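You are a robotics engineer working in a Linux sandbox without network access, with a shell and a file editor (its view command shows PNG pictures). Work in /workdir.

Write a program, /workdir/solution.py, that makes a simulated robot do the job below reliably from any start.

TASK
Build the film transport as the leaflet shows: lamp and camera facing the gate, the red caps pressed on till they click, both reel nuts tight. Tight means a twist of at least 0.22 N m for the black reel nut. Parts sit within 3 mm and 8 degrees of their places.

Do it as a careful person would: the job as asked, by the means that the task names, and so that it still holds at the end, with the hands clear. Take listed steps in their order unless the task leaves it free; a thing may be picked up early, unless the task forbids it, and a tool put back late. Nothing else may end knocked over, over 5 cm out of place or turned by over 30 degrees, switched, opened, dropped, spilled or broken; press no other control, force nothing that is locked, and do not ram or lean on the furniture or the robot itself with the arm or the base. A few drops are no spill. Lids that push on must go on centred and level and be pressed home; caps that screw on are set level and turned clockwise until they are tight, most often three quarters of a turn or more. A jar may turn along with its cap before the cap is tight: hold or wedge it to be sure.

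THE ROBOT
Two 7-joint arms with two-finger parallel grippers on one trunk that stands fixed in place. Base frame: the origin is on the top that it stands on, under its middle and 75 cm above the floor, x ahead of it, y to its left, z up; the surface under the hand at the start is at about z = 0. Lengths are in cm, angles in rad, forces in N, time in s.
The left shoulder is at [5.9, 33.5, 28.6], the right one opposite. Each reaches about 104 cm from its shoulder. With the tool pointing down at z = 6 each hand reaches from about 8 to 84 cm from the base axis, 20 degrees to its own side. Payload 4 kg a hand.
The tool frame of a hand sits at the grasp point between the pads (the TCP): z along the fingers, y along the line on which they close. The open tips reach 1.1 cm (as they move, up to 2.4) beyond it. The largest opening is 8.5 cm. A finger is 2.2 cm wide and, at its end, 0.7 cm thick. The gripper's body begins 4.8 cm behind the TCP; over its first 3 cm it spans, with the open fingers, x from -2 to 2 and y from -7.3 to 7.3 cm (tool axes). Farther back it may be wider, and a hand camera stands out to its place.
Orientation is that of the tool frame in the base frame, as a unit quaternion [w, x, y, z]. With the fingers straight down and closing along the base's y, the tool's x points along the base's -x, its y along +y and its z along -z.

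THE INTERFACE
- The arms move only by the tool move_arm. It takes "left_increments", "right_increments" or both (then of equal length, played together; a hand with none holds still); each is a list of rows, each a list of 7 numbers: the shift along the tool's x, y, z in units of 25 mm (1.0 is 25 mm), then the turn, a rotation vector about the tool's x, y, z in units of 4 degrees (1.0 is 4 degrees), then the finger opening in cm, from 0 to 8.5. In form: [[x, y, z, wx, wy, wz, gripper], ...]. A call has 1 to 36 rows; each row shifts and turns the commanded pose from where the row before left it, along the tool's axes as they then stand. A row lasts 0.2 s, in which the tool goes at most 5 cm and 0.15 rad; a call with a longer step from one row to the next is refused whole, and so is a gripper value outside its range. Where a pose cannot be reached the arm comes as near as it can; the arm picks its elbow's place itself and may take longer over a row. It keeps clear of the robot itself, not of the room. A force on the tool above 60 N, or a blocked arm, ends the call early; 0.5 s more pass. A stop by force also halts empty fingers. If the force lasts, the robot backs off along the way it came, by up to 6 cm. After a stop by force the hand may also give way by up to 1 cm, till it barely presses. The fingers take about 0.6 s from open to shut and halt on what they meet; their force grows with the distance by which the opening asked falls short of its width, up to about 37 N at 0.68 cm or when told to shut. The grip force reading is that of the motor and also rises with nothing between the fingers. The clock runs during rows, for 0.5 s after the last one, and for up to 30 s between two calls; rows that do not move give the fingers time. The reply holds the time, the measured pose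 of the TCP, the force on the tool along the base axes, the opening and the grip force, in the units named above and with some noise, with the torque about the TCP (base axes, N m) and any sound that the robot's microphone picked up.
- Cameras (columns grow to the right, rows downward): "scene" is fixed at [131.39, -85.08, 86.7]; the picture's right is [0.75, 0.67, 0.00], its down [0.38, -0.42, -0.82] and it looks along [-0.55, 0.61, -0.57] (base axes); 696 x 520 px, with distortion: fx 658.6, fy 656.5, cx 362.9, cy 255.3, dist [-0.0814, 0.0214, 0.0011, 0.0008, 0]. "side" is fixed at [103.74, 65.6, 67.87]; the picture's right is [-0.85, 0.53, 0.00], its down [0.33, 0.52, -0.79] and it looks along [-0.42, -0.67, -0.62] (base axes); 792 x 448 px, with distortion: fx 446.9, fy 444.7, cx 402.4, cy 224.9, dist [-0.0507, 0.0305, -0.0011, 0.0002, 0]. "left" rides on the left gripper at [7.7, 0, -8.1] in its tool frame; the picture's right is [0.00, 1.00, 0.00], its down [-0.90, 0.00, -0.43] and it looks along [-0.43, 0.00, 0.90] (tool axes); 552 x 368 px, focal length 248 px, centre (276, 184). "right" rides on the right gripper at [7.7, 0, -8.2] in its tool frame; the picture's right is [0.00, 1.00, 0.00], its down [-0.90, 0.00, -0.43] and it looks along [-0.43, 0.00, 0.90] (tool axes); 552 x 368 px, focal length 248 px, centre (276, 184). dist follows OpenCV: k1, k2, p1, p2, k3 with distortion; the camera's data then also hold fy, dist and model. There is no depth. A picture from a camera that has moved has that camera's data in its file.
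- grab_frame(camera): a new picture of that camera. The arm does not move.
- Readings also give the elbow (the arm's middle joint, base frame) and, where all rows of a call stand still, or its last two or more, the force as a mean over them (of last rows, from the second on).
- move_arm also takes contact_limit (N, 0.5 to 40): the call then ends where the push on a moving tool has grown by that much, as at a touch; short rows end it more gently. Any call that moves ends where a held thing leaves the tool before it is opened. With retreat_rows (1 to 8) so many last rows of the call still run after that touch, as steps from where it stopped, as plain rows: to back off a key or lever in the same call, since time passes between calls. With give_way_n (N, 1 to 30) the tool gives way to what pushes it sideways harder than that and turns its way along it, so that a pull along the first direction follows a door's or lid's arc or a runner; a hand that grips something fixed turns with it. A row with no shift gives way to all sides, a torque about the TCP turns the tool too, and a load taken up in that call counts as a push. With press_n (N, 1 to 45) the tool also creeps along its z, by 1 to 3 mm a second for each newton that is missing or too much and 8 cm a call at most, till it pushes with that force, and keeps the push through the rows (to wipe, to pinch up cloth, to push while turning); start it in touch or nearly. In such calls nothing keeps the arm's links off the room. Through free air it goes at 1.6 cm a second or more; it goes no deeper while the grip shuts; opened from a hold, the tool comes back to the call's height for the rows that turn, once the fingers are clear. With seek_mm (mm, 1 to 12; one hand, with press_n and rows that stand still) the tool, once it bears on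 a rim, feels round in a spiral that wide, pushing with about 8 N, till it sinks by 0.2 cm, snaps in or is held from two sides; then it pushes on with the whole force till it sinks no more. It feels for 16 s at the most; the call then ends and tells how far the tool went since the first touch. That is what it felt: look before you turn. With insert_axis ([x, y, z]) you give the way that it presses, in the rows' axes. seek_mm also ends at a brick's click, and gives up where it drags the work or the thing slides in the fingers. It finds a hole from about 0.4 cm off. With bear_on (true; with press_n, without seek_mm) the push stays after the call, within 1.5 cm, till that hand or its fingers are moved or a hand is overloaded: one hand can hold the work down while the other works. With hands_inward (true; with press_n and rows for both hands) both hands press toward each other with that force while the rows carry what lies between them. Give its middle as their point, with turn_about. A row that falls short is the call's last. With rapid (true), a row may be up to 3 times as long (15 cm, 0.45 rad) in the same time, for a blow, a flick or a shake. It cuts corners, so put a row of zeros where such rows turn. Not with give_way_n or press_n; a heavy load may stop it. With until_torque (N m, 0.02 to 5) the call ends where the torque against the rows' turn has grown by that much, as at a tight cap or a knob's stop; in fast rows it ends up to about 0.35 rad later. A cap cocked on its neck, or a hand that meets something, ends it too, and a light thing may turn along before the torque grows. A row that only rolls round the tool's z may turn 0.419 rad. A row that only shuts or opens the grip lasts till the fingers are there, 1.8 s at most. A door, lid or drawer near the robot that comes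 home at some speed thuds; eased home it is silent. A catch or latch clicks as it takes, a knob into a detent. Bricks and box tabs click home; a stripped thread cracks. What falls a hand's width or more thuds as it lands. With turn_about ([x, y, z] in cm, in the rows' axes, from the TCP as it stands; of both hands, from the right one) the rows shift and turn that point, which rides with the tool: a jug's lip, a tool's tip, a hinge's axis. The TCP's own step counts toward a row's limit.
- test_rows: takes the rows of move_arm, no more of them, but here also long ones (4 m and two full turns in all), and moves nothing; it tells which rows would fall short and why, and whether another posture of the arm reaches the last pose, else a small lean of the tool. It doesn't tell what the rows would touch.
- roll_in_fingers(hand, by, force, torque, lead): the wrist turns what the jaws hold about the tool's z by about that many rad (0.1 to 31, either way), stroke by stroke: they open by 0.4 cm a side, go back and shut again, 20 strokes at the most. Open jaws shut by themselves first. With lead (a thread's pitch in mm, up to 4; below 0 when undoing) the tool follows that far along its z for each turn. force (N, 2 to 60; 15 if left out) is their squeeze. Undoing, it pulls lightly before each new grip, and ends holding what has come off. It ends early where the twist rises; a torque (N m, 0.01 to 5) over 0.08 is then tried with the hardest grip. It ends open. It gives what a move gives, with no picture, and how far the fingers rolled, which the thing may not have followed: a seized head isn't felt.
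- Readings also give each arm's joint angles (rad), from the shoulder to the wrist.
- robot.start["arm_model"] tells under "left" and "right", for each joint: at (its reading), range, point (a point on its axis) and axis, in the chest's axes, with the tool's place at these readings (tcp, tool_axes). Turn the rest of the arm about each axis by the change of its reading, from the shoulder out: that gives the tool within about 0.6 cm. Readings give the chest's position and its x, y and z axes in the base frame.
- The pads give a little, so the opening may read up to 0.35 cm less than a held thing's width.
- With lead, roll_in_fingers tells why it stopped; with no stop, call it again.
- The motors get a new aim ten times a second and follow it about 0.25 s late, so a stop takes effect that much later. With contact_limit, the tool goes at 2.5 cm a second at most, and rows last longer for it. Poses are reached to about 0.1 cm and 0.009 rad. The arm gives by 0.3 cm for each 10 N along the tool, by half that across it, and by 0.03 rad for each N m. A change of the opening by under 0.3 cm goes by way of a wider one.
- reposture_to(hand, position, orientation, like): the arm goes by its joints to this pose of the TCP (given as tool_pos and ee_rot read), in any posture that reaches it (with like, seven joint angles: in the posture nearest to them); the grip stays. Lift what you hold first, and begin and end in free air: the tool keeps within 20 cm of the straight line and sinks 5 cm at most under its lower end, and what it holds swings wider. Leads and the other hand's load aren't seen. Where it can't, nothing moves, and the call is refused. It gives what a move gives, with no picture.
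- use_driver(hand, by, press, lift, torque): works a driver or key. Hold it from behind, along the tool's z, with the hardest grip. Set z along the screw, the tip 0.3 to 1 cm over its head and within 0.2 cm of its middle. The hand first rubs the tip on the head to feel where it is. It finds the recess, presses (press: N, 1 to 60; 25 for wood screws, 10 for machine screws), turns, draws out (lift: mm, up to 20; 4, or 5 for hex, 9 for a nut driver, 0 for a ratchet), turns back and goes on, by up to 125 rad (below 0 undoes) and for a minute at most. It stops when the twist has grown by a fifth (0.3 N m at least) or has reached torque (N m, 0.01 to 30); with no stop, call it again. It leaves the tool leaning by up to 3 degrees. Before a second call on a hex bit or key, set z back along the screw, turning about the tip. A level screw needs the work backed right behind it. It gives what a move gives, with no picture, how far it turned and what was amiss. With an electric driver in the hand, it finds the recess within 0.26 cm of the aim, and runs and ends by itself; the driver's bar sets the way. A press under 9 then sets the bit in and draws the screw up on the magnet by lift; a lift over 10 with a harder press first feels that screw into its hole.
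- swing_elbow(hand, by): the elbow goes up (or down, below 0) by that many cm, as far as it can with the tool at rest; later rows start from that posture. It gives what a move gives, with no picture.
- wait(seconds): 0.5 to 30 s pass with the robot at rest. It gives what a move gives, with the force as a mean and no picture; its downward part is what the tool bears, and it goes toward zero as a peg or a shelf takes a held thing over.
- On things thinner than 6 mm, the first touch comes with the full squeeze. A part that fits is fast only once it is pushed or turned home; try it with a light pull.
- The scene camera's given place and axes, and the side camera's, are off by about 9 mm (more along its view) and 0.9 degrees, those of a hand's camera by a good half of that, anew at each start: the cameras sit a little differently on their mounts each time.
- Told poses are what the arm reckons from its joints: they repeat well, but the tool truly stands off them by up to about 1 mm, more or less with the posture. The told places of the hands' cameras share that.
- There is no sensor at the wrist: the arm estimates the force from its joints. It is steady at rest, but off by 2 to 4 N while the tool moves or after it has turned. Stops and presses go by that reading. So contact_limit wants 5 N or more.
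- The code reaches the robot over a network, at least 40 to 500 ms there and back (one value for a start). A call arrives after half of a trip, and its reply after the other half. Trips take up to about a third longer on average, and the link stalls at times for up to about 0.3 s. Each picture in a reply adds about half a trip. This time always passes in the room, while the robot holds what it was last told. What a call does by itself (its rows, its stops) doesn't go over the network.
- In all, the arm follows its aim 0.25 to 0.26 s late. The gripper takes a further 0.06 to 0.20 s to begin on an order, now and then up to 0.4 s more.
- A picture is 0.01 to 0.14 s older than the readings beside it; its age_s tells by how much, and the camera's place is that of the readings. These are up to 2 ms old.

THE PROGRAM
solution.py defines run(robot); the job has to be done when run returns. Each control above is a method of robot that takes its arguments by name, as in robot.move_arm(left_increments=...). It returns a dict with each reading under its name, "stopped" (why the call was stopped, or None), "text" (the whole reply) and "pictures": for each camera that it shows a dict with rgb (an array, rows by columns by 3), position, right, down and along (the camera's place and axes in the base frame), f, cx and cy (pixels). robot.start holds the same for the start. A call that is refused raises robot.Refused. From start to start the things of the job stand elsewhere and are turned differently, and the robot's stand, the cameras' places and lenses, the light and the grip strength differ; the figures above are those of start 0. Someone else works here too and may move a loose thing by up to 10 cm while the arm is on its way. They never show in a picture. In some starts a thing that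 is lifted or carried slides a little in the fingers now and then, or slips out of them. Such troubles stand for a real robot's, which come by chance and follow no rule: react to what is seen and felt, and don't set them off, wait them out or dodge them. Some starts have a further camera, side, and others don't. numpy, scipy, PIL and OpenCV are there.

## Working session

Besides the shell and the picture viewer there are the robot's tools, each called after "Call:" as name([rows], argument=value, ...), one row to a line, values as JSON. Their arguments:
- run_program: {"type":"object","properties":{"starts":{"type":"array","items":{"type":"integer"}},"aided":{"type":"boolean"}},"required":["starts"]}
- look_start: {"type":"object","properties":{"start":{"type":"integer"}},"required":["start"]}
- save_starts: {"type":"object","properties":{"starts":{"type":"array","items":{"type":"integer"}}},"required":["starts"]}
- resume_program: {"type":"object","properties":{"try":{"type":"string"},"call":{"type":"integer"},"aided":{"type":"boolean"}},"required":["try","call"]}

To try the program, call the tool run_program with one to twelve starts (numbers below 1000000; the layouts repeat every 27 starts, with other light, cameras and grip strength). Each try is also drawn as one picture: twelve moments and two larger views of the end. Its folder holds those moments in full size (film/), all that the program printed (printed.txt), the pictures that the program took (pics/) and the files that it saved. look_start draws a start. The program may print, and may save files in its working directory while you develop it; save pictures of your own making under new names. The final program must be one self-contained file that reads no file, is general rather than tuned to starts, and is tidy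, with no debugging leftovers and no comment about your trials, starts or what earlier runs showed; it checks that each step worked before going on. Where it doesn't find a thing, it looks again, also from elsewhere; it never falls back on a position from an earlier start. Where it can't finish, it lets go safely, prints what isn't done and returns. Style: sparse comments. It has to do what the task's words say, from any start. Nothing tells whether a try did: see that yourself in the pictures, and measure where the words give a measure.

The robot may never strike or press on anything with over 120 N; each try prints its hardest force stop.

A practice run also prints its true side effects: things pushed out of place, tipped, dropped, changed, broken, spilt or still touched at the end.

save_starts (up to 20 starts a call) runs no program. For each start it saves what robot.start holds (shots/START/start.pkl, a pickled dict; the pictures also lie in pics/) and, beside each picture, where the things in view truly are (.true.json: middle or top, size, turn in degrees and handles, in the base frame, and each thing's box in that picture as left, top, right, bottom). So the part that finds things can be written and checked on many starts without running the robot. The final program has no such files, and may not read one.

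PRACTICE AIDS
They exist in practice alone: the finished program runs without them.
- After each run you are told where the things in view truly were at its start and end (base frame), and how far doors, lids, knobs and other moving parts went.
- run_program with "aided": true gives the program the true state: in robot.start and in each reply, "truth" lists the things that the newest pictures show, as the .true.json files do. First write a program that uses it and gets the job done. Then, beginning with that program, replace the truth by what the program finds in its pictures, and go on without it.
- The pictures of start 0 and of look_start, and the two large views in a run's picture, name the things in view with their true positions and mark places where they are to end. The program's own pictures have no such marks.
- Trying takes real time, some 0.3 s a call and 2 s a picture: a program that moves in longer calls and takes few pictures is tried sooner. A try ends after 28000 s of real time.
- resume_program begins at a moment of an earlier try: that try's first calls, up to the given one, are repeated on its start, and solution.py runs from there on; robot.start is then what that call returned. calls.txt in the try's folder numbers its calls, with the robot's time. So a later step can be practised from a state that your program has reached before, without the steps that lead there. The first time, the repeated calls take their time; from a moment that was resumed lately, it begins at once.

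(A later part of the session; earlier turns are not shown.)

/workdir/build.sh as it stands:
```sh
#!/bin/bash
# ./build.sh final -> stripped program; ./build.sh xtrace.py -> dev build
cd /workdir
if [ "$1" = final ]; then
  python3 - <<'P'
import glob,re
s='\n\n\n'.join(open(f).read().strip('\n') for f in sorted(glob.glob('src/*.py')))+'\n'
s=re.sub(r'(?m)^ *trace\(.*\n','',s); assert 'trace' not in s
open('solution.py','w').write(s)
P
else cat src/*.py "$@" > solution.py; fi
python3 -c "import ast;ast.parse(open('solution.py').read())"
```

Call:
run_program(starts=[405,409,412,413,415,417,424,426,427,429,430,431])

```text
start 405: the program ran to its end; ended at 1293 s after 471 calls; force stops 0; side effects: none; picture: runs/026_start405/film.png
truly, at the start (base frame, cm): reel platter middle [46.5, -29.8, 2.0], turned 90.0 degrees; yellow film core middle [68.8, 37.2, 0.8], turned -64.0 degrees; brass spacer middle [57.2, 30.9, 1.6], turned 66.0 degrees; white guide roller middle [70.9, -35.5, 2.1], turned -110.0 degrees; reel platter middle [46.5, 23.8, 2.0], turned 90.0 degrees; blue film core middle [60.1, -28.5, 1.9], turned 100.0 degrees; brass spacer middle [50.7, 32.1, 0.5], turned 2.0 degrees; white guide roller middle [44.5, 32.2, 1.5], turned -69.0 degrees; green cleaning roller middle [37.5, 27.9, 2.1], turned -43.0 degrees; film sprocket middle [51.0, -38.2, 1.6], turned 168.0 degrees; film gate middle [61.5, -20.9, 3.4], turned -3.0 degrees; pressure plate middle [55.9, 18.8, 1.6], turned 146.0 degrees; lamp house middle [71.9, -27.8, 3.4], turned 10.0 degrees; scanner camera middle [69.5, 29.1, 3.5], turned -1.0 degrees; black reel nut middle [59.8, -41.1, 0.7], turned -82.0 degrees; black reel nut middle [71.8, 22.4, 1.8], turned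 -85.0 degrees
truly, at the end (base frame, cm): reel platter middle [52.7, -12.8, 5.9], turned 120.0 degrees; yellow film core middle [52.7, -12.8, 6.1], turned -109.0 degrees; brass spacer middle [63.6, -15.6, 4.6], turned 23.0 degrees; white guide roller middle [63.6, -15.6, 6.1], turned -110.0 degrees; reel platter middle [52.7, 6.8, 5.9], turned 60.0 degrees; blue film core middle [52.7, 6.8, 6.1], turned 146.0 degrees; brass spacer middle [63.7, 9.6, 4.6], turned -88.0 degrees; white guide roller middle [63.6, 9.6, 6.1], turned 173.0 degrees; green cleaning roller middle [61.2, -10.0, 6.1], turned -59.0 degrees; film sprocket middle [61.2, 4.0, 6.1], turned -75.0 degrees; film gate middle [59.8, -3.0, 5.4], turned -90.0 degrees; pressure plate middle [59.7, -2.9, 7.2], turned 90.0 degrees; lamp house middle [64.2, -3.0, 5.4], turned 90.0 degrees; scanner camera middle [52.3, -3.1, 5.5], turned 90.0 degrees; black reel nut middle [52.7, -12.8, 7.6], turned -62.0 degrees; black reel nut middle [52.7, 6.8, 7.6], turned -88.0 degrees

start 409: the program ran to its end; ended at 1191 s after 499 calls; force stops 0; side effects: none; picture: runs/026_start409/film.png
truly, at the start (base frame, cm): reel platter middle [46.5, -34.8, 2.0], turned 90.0 degrees; yellow film core middle [62.8, 20.1, 1.9], turned 81.0 degrees; brass spacer middle [59.6, 14.8, 1.6], turned 1.0 degrees; white guide roller middle [72.3, -35.5, 2.1], turned -50.0 degrees; reel platter middle [40.4, 23.2, 2.0], turned 125.0 degrees; blue film core middle [50.5, -44.8, 0.8], turned -46.0 degrees; brass spacer middle [74.1, -5.1, 1.6], turned 113.0 degrees; white guide roller middle [69.1, 6.2, 2.1], turned -95.0 degrees; green cleaning roller middle [56.9, 30.7, 1.0], turned -164.0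 degrees; film sprocket middle [67.6, -27.2, 2.1], turned 57.0 degrees; film gate middle [70.1, -17.0, 3.4], turned -114.0 degrees; pressure plate middle [50.3, 27.7, 2.1], turned 70.0 degrees; lamp house middle [58.1, -35.4, 3.4], turned -72.0 degrees; scanner camera middle [72.0, 18.3, 3.5], turned 101.0 degrees; black reel nut middle [41.7, -43.7, 1.0], turned 42.0 degrees; black reel nut middle [63.0, 27.9, 0.7], turned -14.0 degrees
truly, at the end (base frame, cm): reel platter middle [52.7, -17.8, 5.9], turned 105.0 degrees; yellow film core middle [52.6, -17.8, 6.1], turned 52.0 degrees; brass spacer middle [63.6, 4.6, 4.6], turned -52.0 degrees; white guide roller middle [63.6, -20.6, 6.1], turned -36.0 degrees; reel platter middle [52.7, 1.8, 5.9], turned 146.0 degrees; blue film core middle [52.6, 1.7, 6.1], turned 59.0 degrees; brass spacer middle [63.6, -20.6, 4.6], turned 83.0 degrees; white guide roller middle [63.6, 4.5, 6.1], turned -126.0 degrees; green cleaning roller middle [61.2, -15.0, 6.1], turned 151.0 degrees; film sprocket middle [61.2, -1.0, 6.1], turned 102.0 degrees; film gate middle [59.9, -8.0, 5.4], turned -90.0 degrees; pressure plate middle [59.9, -8.0, 7.2], turned 90.0 degrees; lamp house middle [64.2, -8.0, 5.4], turned 90.0 degrees; scanner camera middle [52.4, -8.0, 5.5], turned 90.0 degrees; black reel nut middle [52.7, -17.8, 7.6], turned 129.0 degrees; black reel nut middle [52.7, 1.8, 7.6], turned 24.0 degrees

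start 412: the program ran to its end; ended at 1259 s after 518 calls; force stops 0; side effects: none; picture: runs/026_start412/film.png
truly, at the start (base frame, cm): reel platter middle [49.2, -34.2, 2.0], turned -176.0 degrees; yellow film core middle [57.0, 24.3, 1.9], turned -4.0 degrees; brass spacer middle [72.9, 20.7, 1.6], turned -97.0 degrees; white guide roller middle [65.8, -24.1, 2.1], turned -178.0 degrees; reel platter middle [46.3, 33.4, 1.7], turned -160.0 degrees; blue film core middle [72.0, -38.3, 1.5], turned 143.0 degrees; brass spacer middle [70.7, -18.2, 1.6], turned 103.0 degrees; white guide roller middle [68.9, 35.4, 1.0], turned 81.0 degrees; green cleaning roller middle [75.3, 4.0, 2.1], turned 76.0 degrees; film sprocket middle [70.9, -13.2, 2.1], turned -178.0 degrees; film gate middle [74.0, -23.1, 3.4], turned -31.0 degrees; pressure plate middle [58.6, 31.4, 1.4], turned 21.0 degrees; lamp house middle [62.2, -40.3, 1.6], turned 166.0 degrees; scanner camera middle [73.8, 26.9, 3.5], turned 128.0 degrees; black reel nut middle [58.0, -22.4, 1.8], turned 57.0 degrees; black reel nut middle [58.6, 17.7, 1.8], turned -5.0 degrees
truly, at the end (base frame, cm): reel platter middle [52.7, -12.8, 5.9], turned -147.0 degrees; yellow film core middle [52.6, -12.8, 6.1], turned -33.0 degrees; brass spacer middle [63.6, 9.6, 4.6], turned -142.0 degrees; white guide roller middle [63.6, -15.6, 6.1], turned -148.0 degrees; reel platter middle [52.7, 6.8, 5.9], turned 160.0 degrees; blue film core middle [52.7, 6.8, 6.1], turned -137.0 degrees; brass spacer middle [63.6, -15.6, 4.6], turned 82.0 degrees; white guide roller middle [63.6, 9.6, 6.1], turned 80.0 degrees; green cleaning roller middle [61.2, -10.0, 6.1], turned 61.0 degrees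; film sprocket middle [61.2, 4.0, 6.1], turned -164.0 degrees; film gate middle [59.8, -3.0, 5.4], turned -90.0 degrees; pressure plate middle [59.8, -3.1, 7.2], turned 90.0 degrees; lamp house middle [64.2, -3.0, 5.4], turned 90.0 degrees; scanner camera middle [52.3, -3.0, 5.5], turned 90.0 degrees; black reel nut middle [52.7, -12.8, 7.6], turned -11.0 degrees; black reel nut middle [52.7, 6.8, 7.6], turned -40.0 degrees

start 413: the program ran to its end; ended at 1282 s after 533 calls; force stops 0; side effects: none; picture: runs/026_start413/film.png
truly, at the start (base frame, cm): reel platter middle [44.6, -34.1, 1.7], turned 65.0 degrees; yellow film core middle [60.1, 32.8, 1.9], turned 91.0 degrees; brass spacer middle [69.6, 18.6, 1.6], turned -155.0 degrees; white guide roller middle [65.7, -34.9, 1.0], turned 118.0 degrees; reel platter middle [41.6, 36.2, 2.0], turned 11.0 degrees; blue film core middle [58.5, -23.8, 1.9], turned -101.0 degrees; brass spacer middle [66.5, 34.9, 1.6], turned -145.0 degrees; white guide roller middle [71.9, 38.1, 1.0], turned -32.0 degrees; green cleaning roller middle [56.0, 21.0, 2.1], turned -152.0 degrees; film sprocket middle [72.6, -1.8, 2.1], turned -155.0 degrees; film gate middle [55.1, -34.7, 2.8], turned 57.0 degrees; pressure plate middle [50.3, 36.6, 1.1], turned 131.0 degrees; lamp house middle [74.7, -10.5, 3.4], turned -111.0 degrees; scanner camera middle [72.2, 31.1, 3.5], turned 179.0 degrees; black reel nut middle [65.6, -24.9, 1.8], turned 151.0 degrees; black reel nut middle [50.3, 27.1, 1.8], turned 19.0 degrees
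truly, at the end (base frame, cm): reel platter middle [52.7, -7.8, 5.9], turned 120.0 degrees; yellow film core middle [52.7, -7.8, 6.1], turned 45.0 degrees; brass spacer middle [63.6, -10.6, 4.6], turned 114.0 degrees; white guide roller middle [63.6, -10.6, 6.1], turned -168.0 degrees; reel platter middle [52.7, 11.8, 5.9], turned -51.0 degrees; blue film core middle [52.8, 11.7, 6.1], turned -68.0 degrees; brass spacer middle [63.6, 14.6, 4.6], turned -161.0 degrees; white guide roller middle [63.6, 14.6, 6.1], turned -137.0 degrees; green cleaning roller middle [61.2, -5.0, 6.1], turned -122.0 degrees; film sprocket middle [61.3, 9.0, 6.1], turned -125.0 degrees; film gate middle [59.8, 2.0, 5.4], turned 90.0 degrees; pressure plate middle [59.7, 2.1, 7.2], turned 90.0 degrees; lamp house middle [64.1, 2.0, 5.4], turned 90.0 degrees; scanner camera middle [52.4, 2.0, 5.5], turned 89.0 degrees; black reel nut middle [52.7, -7.8, 7.6], turned 143.0 degrees; black reel nut middle [52.7, 11.8, 7.6], turned -21.0 degrees

start 415: the program ran to its end; ended at 1511 s after 565 calls; force stops 0; side effects: none; picture: runs/026_start415/film.png
truly, at the start (base frame, cm): reel platter middle [39.4, -36.8, 2.0], turned -80.0 degrees; yellow film core middle [57.1, 19.1, 1.9], turned 87.0 degrees; brass spacer middle [75.0, -14.0, 1.6], turned 84.0 degrees; white guide roller middle [60.8, -39.6, 1.2], turned -13.0 degrees; reel platter middle [40.4, 29.5, 2.0], turned 175.0 degrees; blue film core middle [49.9, -40.6, 0.8], turned -151.0 degrees; brass spacer middle [75.1, -24.0, 1.6], turned 71.0 degrees; white guide roller middle [54.7, 32.5, 1.6], turned -41.0 degrees; green cleaning roller middle [71.2, 11.1, 2.1], turned -155.0 degrees;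 film sprocket middle [47.2, -27.7, 2.1], turned -82.0 degrees; film gate middle [65.1, -29.8, 3.4], turned -1.0 degrees; pressure plate middle [71.4, 2.8, 1.6], turned -62.0 degrees; lamp house middle [53.7, -24.0, 3.4], turned -172.0 degrees; scanner camera middle [75.0, 26.7, 3.5], turned -17.0 degrees; black reel nut middle [56.2, -33.9, 1.8], turned 172.0 degrees; black reel nut middle [62.9, 33.3, 0.7], turned -52.0 degrees
truly, at the end (base frame, cm): reel platter middle [52.7, -12.8, 5.9], turned -50.0 degrees; yellow film core middle [52.7, -12.8, 6.1], turned 58.0 degrees; brass spacer middle [63.6, 9.6, 4.6], turned 114.0 degrees; white guide roller middle [63.6, -15.6, 6.1], turned -170.0 degrees; reel platter middle [52.7, 6.8, 5.9], turned 145.0 degrees; blue film core middle [52.7, 6.8, 6.1], turned -46.0 degrees; brass spacer middle [63.6, -15.6, 4.6], turned 72.0 degrees; white guide roller middle [63.6, 9.6, 6.1], turned 79.0 degrees; green cleaning roller middle [61.2, -10.0, 6.1], turned 130.0 degrees; film sprocket middle [61.2, 4.0, 6.1], turned -52.0 degrees; film gate middle [59.8, -3.0, 5.4], turned -90.0 degrees; pressure plate middle [59.8, -2.9, 7.2], turned 90.0 degrees; lamp house middle [64.1, -3.0, 5.4], turned 90.0 degrees; scanner camera middle [52.4, -2.9, 5.5], turned 90.0 degrees; black reel nut middle [52.7, -12.8, 7.6], turned 179.0 degrees; black reel nut middle [52.7, 6.8, 7.6], turned -11.0 degrees

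start 417: the program ran to its end; ended at 1298 s after 489 calls; force stops 0; side effects: none; picture: runs/026_start417/film.png
truly, at the start (base frame, cm): reel platter middle [37.3, -32.4, 2.0], turned -22.0 degrees; yellow film core middle [57.0, 26.2, 1.9], turned 90.0 degrees; brass spacer middle [76.6, 22.7, 0.5], turned 43.0 degrees; white guide roller middle [71.4, -28.3, 2.1], turned 116.0 degrees; reel platter middle [48.1, 27.9, 2.0], turned -174.0 degrees; blue film core middle [62.4, -26.1, 1.9], turned 54.0 degrees; brass spacer middle [59.1, 17.8, 1.6], turned -32.0 degrees; white guide roller middle [37.0, 26.9, 2.1], turned 94.0 degrees; green cleaning roller middle [73.1, 12.3, 2.1], turned 170.0 degrees; film sprocket middle [72.6, -22.4, 2.1], turned -123.0 degrees; film gate middle [64.8, -40.9, 1.1], turned -5.0 degrees; pressure plate middle [63.7, 35.6, 2.1], turned 165.0 degrees; lamp house middle [46.2, -21.5, 3.4], turned 101.0 degrees; scanner camera middle [69.5, 27.0, 3.5], turned -92.0 degrees; black reel nut middle [55.0, -38.9, 0.7], turned -24.0 degrees; black reel nut middle [69.1, 33.6, 0.7], turned -30.0 degrees
truly, at the end (base frame, cm): reel platter middle [52.7, -12.8, 5.9], turned 67.0 degrees; yellow film core middle [52.6, -12.8, 6.1], turned 61.0 degrees; brass spacer middle [63.6, 9.6, 4.6], turned 43.0 degrees; white guide roller middle [63.6, -15.6, 6.1], turned 131.0 degrees; reel platter middle [52.7, 6.8, 5.9], turned 159.0 degrees; blue film core middle [52.6, 6.8, 6.1], turned 99.0 degrees; brass spacer middle [63.6, -15.6, 4.6], turned -76.0 degrees; white guide roller middle [63.6, 9.6, 6.1], turned 141.0 degrees; green cleaning roller middle [61.2, -10.0, 6.1], turned 155.0 degrees; film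 sprocket middle [61.2, 4.0, 6.1], turned -108.0 degrees; film gate middle [59.8, -3.0, 5.4], turned -90.0 degrees; pressure plate middle [59.8, -3.1, 7.2], turned 90.0 degrees; lamp house middle [64.1, -3.1, 5.4], turned 90.0 degrees; scanner camera middle [52.3, -3.0, 5.5], turned 90.0 degrees; black reel nut middle [52.7, -12.8, 7.6], turned 75.0 degrees; black reel nut middle [52.7, 6.8, 7.6], turned -159.0 degrees

start 424: the program ran to its end; ended at 1331 s after 526 calls; force stops 0; side effects: none; picture: runs/026_start424/film.png
truly, at the start (base frame, cm): reel platter middle [38.8, -35.0, 2.0], turned -120.0 degrees; yellow film core middle [67.5, 37.4, 0.8], turned -156.0 degrees; brass spacer middle [74.4, 5.2, 1.6], turned -37.0 degrees; white guide roller middle [75.3, -8.6, 2.1], turned -97.0 degrees; reel platter middle [42.5, 30.2, 2.0], turned 50.0 degrees; blue film core middle [48.9, -22.3, 1.9], turned 80.0 degrees; brass spacer middle [76.9, 17.6, 0.5], turned -109.0 degrees; white guide roller middle [65.6, 22.9, 2.1], turned 81.0 degrees; green cleaning roller middle [48.8, 20.0, 2.1], turned -13.0 degrees; film sprocket middle [74.0, -28.9, 2.1], turned 14.0 degrees; film gate middle [62.3, -22.4, 3.4], turned -75.0 degrees; pressure plate middle [68.0, 18.1, 1.6], turned 28.0 degrees; lamp house middle [58.9, -39.8, 2.3], turned 43.0 degrees; scanner camera middle [73.9, 29.0, 3.5], turned -167.0 degrees; black reel nut middle [65.7, -40.2, 0.7], turned 167.0 degrees; black reel nut middle [56.2, 19.9, 1.8], turned 57.0 degrees
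truly, at the end (base frame, cm): reel platter middle [52.7, -12.8, 5.9], turned -91.0 degrees; yellow film core middle [52.7, -12.8, 6.1], turned 159.0 degrees; brass spacer middle [63.7, -15.6, 4.6], turned -68.0 degrees; white guide roller middle [63.6, -15.6, 6.1], turned -92.0 degrees; reel platter middle [52.7, 6.8, 5.9], turned 19.0 degrees; blue film core middle [52.7, 6.8, 6.1], turned 80.0 degrees; brass spacer middle [63.6, 9.6, 4.6], turned -110.0 degrees; white guide roller middle [63.6, 9.6, 6.1], turned 97.0 degrees; green cleaning roller middle [61.2, -10.0, 6.1], turned -43.0 degrees; film sprocket middle [61.2, 4.0, 6.1], turned 44.0 degrees; film gate middle [59.9, -3.1, 5.4], turned 90.0 degrees; pressure plate middle [59.8, -3.1, 7.2], turned 90.0 degrees; lamp house middle [64.1, -3.0, 5.4], turned 90.0 degrees; scanner camera middle [52.4, -3.1, 5.5], turned 90.0 degrees; black reel nut middle [52.7, -12.8, 7.6], turned -108.0 degrees; black reel nut middle [52.7, 6.8, 7.6], turned 21.0 degrees

start 426: the program ran to its end; ended at 1545 s after 552 calls; force stops 0; side effects: none; picture: runs/026_start426/film.png
truly, at the start (base frame, cm): reel platter middle [34.8, -33.0, 2.0], turned 113.0 degrees; yellow film core middle [45.5, 28.7, 1.9], turned -74.0 degrees; brass spacer middle [58.6, 6.7, 1.6], turned -169.0 degrees; white guide roller middle [61.4, -5.5, 2.1], turned 153.0 degrees; reel platter middle [32.7, 28.2, 2.0], turned 101.0 degrees; blue film core middle [55.1, -39.5, 0.8], turned -160.0 degrees; brass spacer middle [64.2, 22.3, 1.6], turned 132.0 degrees; white guide roller middle [59.0, 21.8, 2.1], turned -3.0 degrees; green cleaning roller middle [60.2, 29.7, 2.1], turned 11.0 degrees; film sprocket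 middle [63.5, -29.1, 2.1], turned 130.0 degrees; film gate middle [44.3, -21.8, 3.4], turned 19.0 degrees; pressure plate middle [67.0, -10.9, 0.9], turned -36.0 degrees; lamp house middle [61.2, -41.1, 1.6], turned -5.0 degrees; scanner camera middle [58.0, 38.4, 2.4], turned 166.0 degrees; black reel nut middle [62.8, -16.7, 1.8], turned 108.0 degrees; black reel nut middle [59.0, 10.1, 1.8], turned 154.0 degrees
truly, at the end (base frame, cm): reel platter middle [42.7, -12.8, 5.9], turned 143.0 degrees; yellow film core middle [42.7, -12.8, 6.1], turned -119.0 degrees; brass spacer middle [53.6, -15.6, 4.6], turned -145.0 degrees; white guide roller middle [53.6, -15.6, 6.1], turned 138.0 degrees; reel platter middle [42.7, 6.8, 5.9], turned 89.0 degrees; blue film core middle [42.7, 6.7, 6.1], turned -28.0 degrees; brass spacer middle [53.6, 9.6, 4.6], turned 102.0 degrees; white guide roller middle [53.6, 9.6, 6.1], turned -18.0 degrees; green cleaning roller middle [51.2, -10.0, 6.1], turned -33.0 degrees; film sprocket middle [51.3, 4.0, 6.1], turned 175.0 degrees; film gate middle [49.8, -3.0, 5.4], turned 90.0 degrees; pressure plate middle [49.8, -3.0, 7.2], turned 90.0 degrees; lamp house middle [54.2, -3.0, 5.4], turned 90.0 degrees; scanner camera middle [42.4, -3.0, 5.5], turned 90.0 degrees; black reel nut middle [42.7, -12.8, 7.6], turned 102.0 degrees; black reel nut middle [42.7, 6.8, 7.6], turned 67.0 degrees

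start 427: the program ran to its end; ended at 1594 s after 636 calls; force stops 0; side effects: none; picture: runs/026_start427/film.png
truly, at the start (base frame, cm): reel platter middle [37.3, -37.5, 2.0], turned -48.0 degrees; yellow film core middle [48.2, 14.5, 1.9], turned -15.0 degrees; brass spacer middle [74.0, -17.4, 1.6], turned -9.0 degrees; white guide roller middle [74.7, -33.4, 2.1], turned 14.0 degrees; reel platter middle [42.4, 24.5, 2.0], turned -175.0 degrees; blue film core middle [56.8, -46.8, 0.8], turned 104.0 degrees; brass spacer middle [75.0, 13.6, 1.6], turned 29.0 degrees; white guide roller middle [72.0, 20.7, 2.1], turned 64.0 degrees; green cleaning roller middle [73.4, 32.0, 1.0], turned -109.0 degrees; film sprocket middle [50.2, -28.5, 2.1], turned -111.0 degrees; film gate middle [70.7, -26.6, 3.4], turned -48.0 degrees; pressure plate middle [74.5, 9.1, 1.6], turned -156.0 degrees; lamp house middle [71.0, -39.9, 3.4], turned -33.0 degrees; scanner camera middle [59.4, 28.0, 2.4], turned -85.0 degrees; black reel nut middle [57.0, -36.6, 1.8], turned -135.0 degrees; black reel nut middle [64.7, 12.2, 1.8], turned 120.0 degrees
truly, at the end (base frame, cm): reel platter middle [52.7, -17.8, 5.9], turned 27.0 degrees; yellow film core middle [52.7, -17.7, 6.1], turned -45.0 degrees; brass spacer middle [63.6, -20.6, 4.6], turned -39.0 degrees; white guide roller middle [63.6, -20.6, 6.1], turned 30.0 degrees; reel platter middle [52.7, 1.8, 5.9], turned 167.0 degrees; blue film core middle [52.7, 1.8, 6.1], turned 135.0 degrees; brass spacer middle [63.6, 4.6, 4.6], turned 43.0 degrees; white guide roller middle [63.6, 4.6, 6.1], turned -6.0 degrees; green cleaning roller middle [61.2, -15.0, 6.1], turned -154.0 degrees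; film sprocket middle [61.2, -1.0, 6.1], turned -79.0 degrees; film gate middle [59.8, -8.0, 5.4], turned -89.0 degrees; pressure plate middle [59.8, -8.0, 7.2], turned 91.0 degrees; lamp house middle [64.1, -8.0, 5.4], turned 90.0 degrees; scanner camera middle [52.4, -8.0, 5.5], turned 90.0 degrees; black reel nut middle [52.7, -17.8, 7.6], turned -143.0 degrees; black reel nut middle [52.7, 1.8, 7.6], turned 127.0 degrees

start 429: the program ran to its end; ended at 1451 s after 623 calls; force stops 0; side effects: none; picture: runs/026_start429/film.png
truly, at the start (base frame, cm): reel platter middle [35.9, -36.5, 2.0], turned -157.0 degrees; yellow film core middle [49.8, 23.3, 1.9], turned -134.0 degrees; brass spacer middle [71.3, -26.6, 0.5], turned 66.0 degrees; white guide roller middle [71.0, -39.5, 1.0], turned 93.0 degrees; reel platter middle [35.2, 27.3, 2.0], turned -69.0 degrees; blue film core middle [51.0, -24.4, 1.9], turned -174.0 degrees; brass spacer middle [68.8, 0.9, 1.6], turned 66.0 degrees; white guide roller middle [51.0, 32.8, 1.0], turned 155.0 degrees; green cleaning roller middle [65.4, 11.6, 2.1], turned -21.0 degrees; film sprocket middle [62.2, -25.5, 2.1], turned 87.0 degrees; film gate middle [59.1, -42.1, 2.3], turned 19.0 degrees; pressure plate middle [51.9, 14.8, 1.6], turned -3.0 degrees; lamp house middle [46.0, -41.5, 1.7], turned 172.0 degrees; scanner camera middle [70.0, 31.4, 2.4], turned -25.0 degrees; black reel nut middle [67.0, -22.0, 1.8], turned -169.0 degrees; black reel nut middle [60.8, 26.1, 1.8], turned 89.0 degrees
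truly, at the end (base frame, cm): reel platter middle [47.7, -12.8, 5.9], turned -128.0 degrees; yellow film core middle [47.7, -12.8, 6.1], turned -165.0 degrees; brass spacer middle [58.6, -15.6, 4.6], turned 67.0 degrees; white guide roller middle [58.6, -15.6, 6.1], turned 123.0 degrees; reel platter middle [47.7, 6.8, 5.9], turned -39.0 degrees; blue film core middle [47.6, 6.8, 6.1], turned -145.0 degrees; brass spacer middle [58.6, 9.6, 4.6], turned 81.0 degrees; white guide roller middle [58.6, 9.6, 6.1], turned -130.0 degrees; green cleaning roller middle [56.2, -10.0, 6.1], turned -96.0 degrees; film sprocket middle [56.2, 4.0, 6.1], turned 72.0 degrees; film gate middle [54.8, -3.0, 5.4], turned 90.0 degrees; pressure plate middle [54.8, -3.0, 7.2], turned 90.0 degrees; lamp house middle [59.1, -3.0, 5.4], turned 90.0 degrees; scanner camera middle [47.3, -3.0, 5.5], turned 90.0 degrees; black reel nut middle [47.7, -12.8, 7.6], turned -179.0 degrees; black reel nut middle [47.7, 6.8, 7.6], turned 55.0 degrees

start 430: the program ran to its end; ended at 1588 s after 617 calls; force stops 0; side effects: none; picture: runs/026_start430/film.png
truly, at the start (base frame, cm): reel platter middle [57.1, -30.1, 2.0], turned -11.0 degrees; yellow film core middle [54.9, 19.2, 1.9], turned 142.0 degrees; brass spacer middle [74.9, -5.4, 1.6], turned -154.0 degrees; white guide roller middle [76.7, -30.3, 1.5], turned 143.0 degrees; reel platter middle [43.6, 22.1, 2.0], turned -147.0 degrees; blue film core middle [63.3, -46.8, 0.8], turned -165.0 degrees; brass spacer middle [76.8, -1.0, 0.7], turned 86.0 degrees; white guide roller middle [64.5, 28.9, 1.2], turned 3.0 degrees; green cleaning roller middle [58.7, 29.9, 1.0], turned -117.0 degrees;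 film sprocket middle [67.1, -31.9, 2.1], turned -180.0 degrees; film gate middle [60.8, -40.9, 3.4], turned -7.0 degrees; pressure plate middle [73.4, 29.1, 2.1], turned -47.0 degrees; lamp house middle [71.4, -37.5, 3.4], turned 90.0 degrees; scanner camera middle [70.9, 18.7, 3.5], turned 133.0 degrees; black reel nut middle [75.2, -45.9, 0.7], turned -168.0 degrees; black reel nut middle [57.0, 11.7, 1.8], turned 170.0 degrees
truly, at the end (base frame, cm): reel platter middle [52.7, -17.8, 5.9], turned 2.0 degrees; yellow film core middle [52.8, -17.9, 6.1], turned 122.0 degrees; brass spacer middle [63.6, -20.6, 4.6], turned -157.0 degrees; white guide roller middle [63.6, -20.6, 6.1], turned -135.0 degrees; reel platter middle [52.7, 1.8, 5.9], turned 166.0 degrees; blue film core middle [52.7, 1.8, 6.1], turned -135.0 degrees; brass spacer middle [63.6, 4.6, 4.6], turned -51.0 degrees; white guide roller middle [63.6, 4.6, 6.1], turned -176.0 degrees; green cleaning roller middle [61.2, -15.0, 6.1], turned -162.0 degrees; film sprocket middle [61.2, -1.0, 6.1], turned -13.0 degrees; film gate middle [59.7, -8.0, 5.4], turned 90.0 degrees; pressure plate middle [59.7, -8.0, 7.2], turned -90.0 degrees; lamp house middle [64.0, -8.1, 5.4], turned 90.0 degrees; scanner camera middle [52.4, -8.0, 5.5], turned 90.0 degrees; black reel nut middle [52.7, -17.8, 7.6], turned -146.0 degrees; black reel nut middle [52.7, 1.8, 7.6], turned -38.0 degrees

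start 431: the program ran to its end; ended at 1337 s after 549 calls; force stops 0; side effects: none; picture: runs/026_start431/film.png
truly, at the start (base frame, cm): reel platter middle [41.7, -23.8, 2.0], turned 89.0 degrees; yellow film core middle [64.3, 43.7, 0.8], turned 130.0 degrees; brass spacer middle [62.2, 24.7, 1.6], turned 105.0 degrees; white guide roller middle [65.7, -25.9, 2.1], turned 120.0 degrees; reel platter middle [42.0, 39.4, 2.0], turned 22.0 degrees; blue film core middle [51.3, -25.5, 1.9], turned 38.0 degrees; brass spacer middle [65.7, 24.4, 1.6], turned -146.0 degrees; white guide roller middle [76.8, 29.0, 1.5], turned -67.0 degrees; green cleaning roller middle [73.3, 36.6, 2.1], turned 59.0 degrees; film sprocket middle [50.6, -15.0, 2.1], turned -150.0 degrees; film gate middle [59.1, -30.5, 1.1], turned 5.0 degrees; pressure plate middle [72.3, 13.1, 1.6], turned -89.0 degrees; lamp house middle [64.0, -18.0, 3.4], turned 109.0 degrees; scanner camera middle [54.7, 45.2, 2.4], turned 69.0 degrees; black reel nut middle [74.6, -22.0, 1.8], turned 51.0 degrees; black reel nut middle [61.3, 29.3, 1.8], turned 109.0 degrees
truly, at the end (base frame, cm): reel platter middle [52.7, -2.8, 5.9], turned 74.0 degrees; yellow film core middle [52.6, -2.8, 6.1], turned -5.0 degrees; brass spacer middle [63.7, 19.6, 4.6], turned 140.0 degrees; white guide roller middle [63.6, -5.6, 6.1], turned 135.0 degrees; reel platter middle [52.7, 16.8, 5.9], turned -8.0 degrees; blue film core middle [52.8, 16.8, 6.1], turned 65.0 degrees; brass spacer middle [63.6, -5.6, 4.6], turned -98.0 degrees; white guide roller middle [63.7, 19.6, 6.1], turned -159.0 degrees; green cleaning roller middle [61.2, 0.0, 6.1], turned 29.0 degrees; film sprocket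 middle [61.2, 14.0, 6.1], turned -135.0 degrees; film gate middle [59.8, 7.0, 5.4], turned -90.0 degrees; pressure plate middle [59.8, 7.1, 7.2], turned 90.0 degrees; lamp house middle [64.1, 7.0, 5.4], turned 89.0 degrees; scanner camera middle [52.4, 7.0, 5.5], turned 90.0 degrees; black reel nut middle [52.7, -2.8, 7.6], turned 42.0 degrees; black reel nut middle [52.7, 16.8, 7.6], turned 89.0 degrees
```

```bash
cd /workdir; for d in runs/026_*; do echo "$d clicks $(grep -c 'pressed .*True' $d/out.txt) torque $(grep -c 'rose to the torque' $d/out.txt) printed $(wc -c < $d/printed.txt) touches $(grep -c ' touch ' $d/out.txt)"; grep -E 'SETBACK|nudge|lost|pressed home' $d/out.txt | cut -c1-150 | head -8; done
```

```text
runs/026_start405 clicks 4 torque 2 printed 0 touches 1
runs/026_start409 clicks 4 torque 2 printed 0 touches 0
[233|9m|p37] SETBACK the fingers did not get the brass spacer
runs/026_start412 clicks 4 torque 2 printed 0 touches 0
[175|7m|p31] SETBACK the fingers did not get the pressure plate
runs/026_start413 clicks 4 torque 2 printed 0 touches 1
[264|9m|p43] SETBACK the fingers did not get the camera
runs/026_start415 clicks 4 torque 2 printed 0 touches 0
[314|10m|p42] SETBACK the fingers did not get the lamp house
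[464|13m|p58] SETBACK the left arm stopped: stopped in row 1 (left hand): the held thing left the tool; the commanded pose is now the measured one
runs/026_start417 clicks 4 torque 2 printed 0 touches 0
[654|18m|p75] lost yellow core [57.02 26.34 1.9 ] 0.25 0.05
runs/026_start424 clicks 4 torque 2 printed 0 touches 0
[407|13m|p54] SETBACK the left arm stopped: stopped in row 1 (left hand): the held thing left the tool; the commanded pose is now the measured one
runs/026_start426 clicks 4 torque 2 printed 0 touches 0
[782|23m|p83] SETBACK the fingers did not get the red cap
runs/026_start427 clicks 4 torque 2 printed 0 touches 1
[275|9m|p40] SETBACK the left arm stopped: stopped in row 2 (left hand): the held thing left the tool; the commanded pose is now the measured one
[312|10m|p44] SETBACK the left arm stopped: stopped in row 6 (left hand): the held thing left the tool; the commanded pose is now the measured one
[365|11m|p51] SETBACK the fingers met something over the camera
[544|15m|p67] SETBACK the left arm stopped: stopped in row 7 (left hand): the held thing left the tool; the commanded pose is now the measured one
runs/026_start429 clicks 4 torque 2 printed 0 touches 0
[480|14m|p68] lost reel nut [ 67. -21.95 1.8 ] 0.0 0.0
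runs/026_start430 clicks 4 torque 2 printed 0 touches 2
[504|14m|p64] SETBACK the left arm stopped: stopped in row 2 (left hand): the held thing left the tool; the commanded pose is now the measured one
[691|18m|p85] SETBACK the right arm stopped: stopped in row 2 (right hand): the held thing left the tool; the commanded pose is now the measured one
[1083|28m|p125] SETBACK the left arm stopped: stopped in row 2 (left hand): the held thing left the tool; the commanded pose is now the measured one
runs/026_start431 clicks 4 torque 2 printed 0 touches 0
```

```bash
cd /workdir && ./build.sh final && python3 lint.py; wc -l solution.py; grep -n "trace\|open(\|pickle\|truth\|import " solution.py; grep -n "#" solution.py | cut -c1-170; cp solution.py solution_027.py; sed -n '/def roll_nut/,$p' solution.py
```

```text
unused var line_strength _normals
unused globals set()
unused attrs set()
1875 solution.py
5:import itertools
6:import re
7:from dataclasses import dataclass
8:from functools import lru_cache
10:import cv2
11:import numpy as np
12:from scipy.optimize import least_squares
13:from scipy.spatial.transform import Rotation
19:# ---------------------------------------------------------------- geometry
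225:# ---------------------------------------------------------------- the kit and the gripper
226:# The deck's frame lies on the table under the deck's middle, with x pointing away from the leaflet.
369:# ---------------------------------------------------------------- pictures
529:# ---------------------------------------------------------------- the deck, and the cameras' true places
627:# ---------------------------------------------------------------- finding the parts
988:# ---------------------------------------------------------------- the arms
1197:# ---------------------------------------------------------------- choosing a grasp
1431:# ---------------------------------------------------------------- the job
1435:FAR_DECK = pose((57, 0, 0))  # serves only to give the leaflet a wide berth until the deck has been seen
1439:TROUBLES = (Setback, ValueError, IndexError)  # the last two arise where a picture leaves nothing to reckon with
1451:    # ---- getting about
1498:    # ---- looking
1624:    # ---- handling
1822:    # ---- the whole
    def roll_nut(self, place, torque):
        """Turns a nut by a few strokes, with the hand set on it afresh. Tells whether the twist rose to the torque."""
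        width = 2 * NUT.holds[0][0].half[1]
        T = self.stand_over(place, tip_reach(width) - 0.7)
        arm = self.arm
        arm.opening = width + 1.6
        if self.lower(T) > 0.3:
            raise Setback(f"the fingers met something over the {place.name}")
        arm.call("roll_in_fingers", hand=arm.name, by=15, force=30, torque=torque, lead=10 * THREAD_PITCH)
        tight = "rose to the torque" in arm.reply["text"]
        arm.aim = arm.tool
        self.travel(T)
        return tight

    def tighten(self, nut):
        """Runs a nut down its thread till it is tight, and looks whether it has come all the way down."""
        place = nut.place
        tight = any(self.roll_nut(place, torque) for torque in NUT_TORQUES)
        goal = shifted(place.pose, -THREAD_LENGTH * Z)
        nut.pose = self.bench.deck @ goal
        if not (self.shows_fitted(place, goal) and tight):
            raise Setback(f"the {place.name} is not tight")

    def fasten(self, part):
        if part.kind is NUT:
            self.tighten(part)
        elif part.kind is CAP and not self.arm.clicked:
            self.press_home(part)

    # ---- the whole

    def recover(self):
        """Leaves the working hand empty and clear after a setback."""
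        arm = self.arm
        for attempt in range(4):
            try:
                if self.load and not arm.empty and attempt < 2:
                    self.load_width = arm.width
                    spot, _ = free_spots(self.bench, self.load, self.bench.deck[:3, 3] + 24 * arm.side * Y)[attempt]
                    goal = standing(self.load.kind, spot[:2], (arm.aim @ self.held)[:3, :3], MAT_TOP)
                    self.set_down(goal, arm.width + 2)
                elif self.load:
                    self.release(self.load_width + 1)
                elif attempt:
                    arm.unwind()
                return self.travel(arm.aim)
            except TROUBLES:
                arm.aim = arm.tool

    def attempt(self, step, *arguments):
        """Takes a step, and recovers if it fails. Tells whether it went without a setback."""
        try:
            step(*arguments)
            return True
        except TROUBLES as setback:
            self.setbacks.append(setback)
            self.arm.failures.append(self.goal)
            self.recover()
            return False

    def complete(self, place):
        self.setbacks = []
        for arm in self.arms:
            arm.failures = []
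        for goes in range(ATTEMPTS):
            if not self.bench.at(place):
                self.attempt(self.fit, place, goes)
            if self.bench.at(place) and self.attempt(self.fasten, self.bench.at(place)):
                return True
        return False


def run(robot):
    job, open_places = Job(robot), list(PLACES)
    if any(job.attempt(job.get_bearings) for _ in range(3)):
        while open_places and job.complete(open_places[0]):
            open_places.pop(0)
    if open_places:
        print("Not done:", ", ".join(place.name for place in open_places))
        if job.setbacks:
            print("Last setback:", job.setbacks[-1])
    if not any(job.attempt(job.park) for _ in range(3)):
        print(f"Not done: taking the {job.arm.name} hand clear")
```

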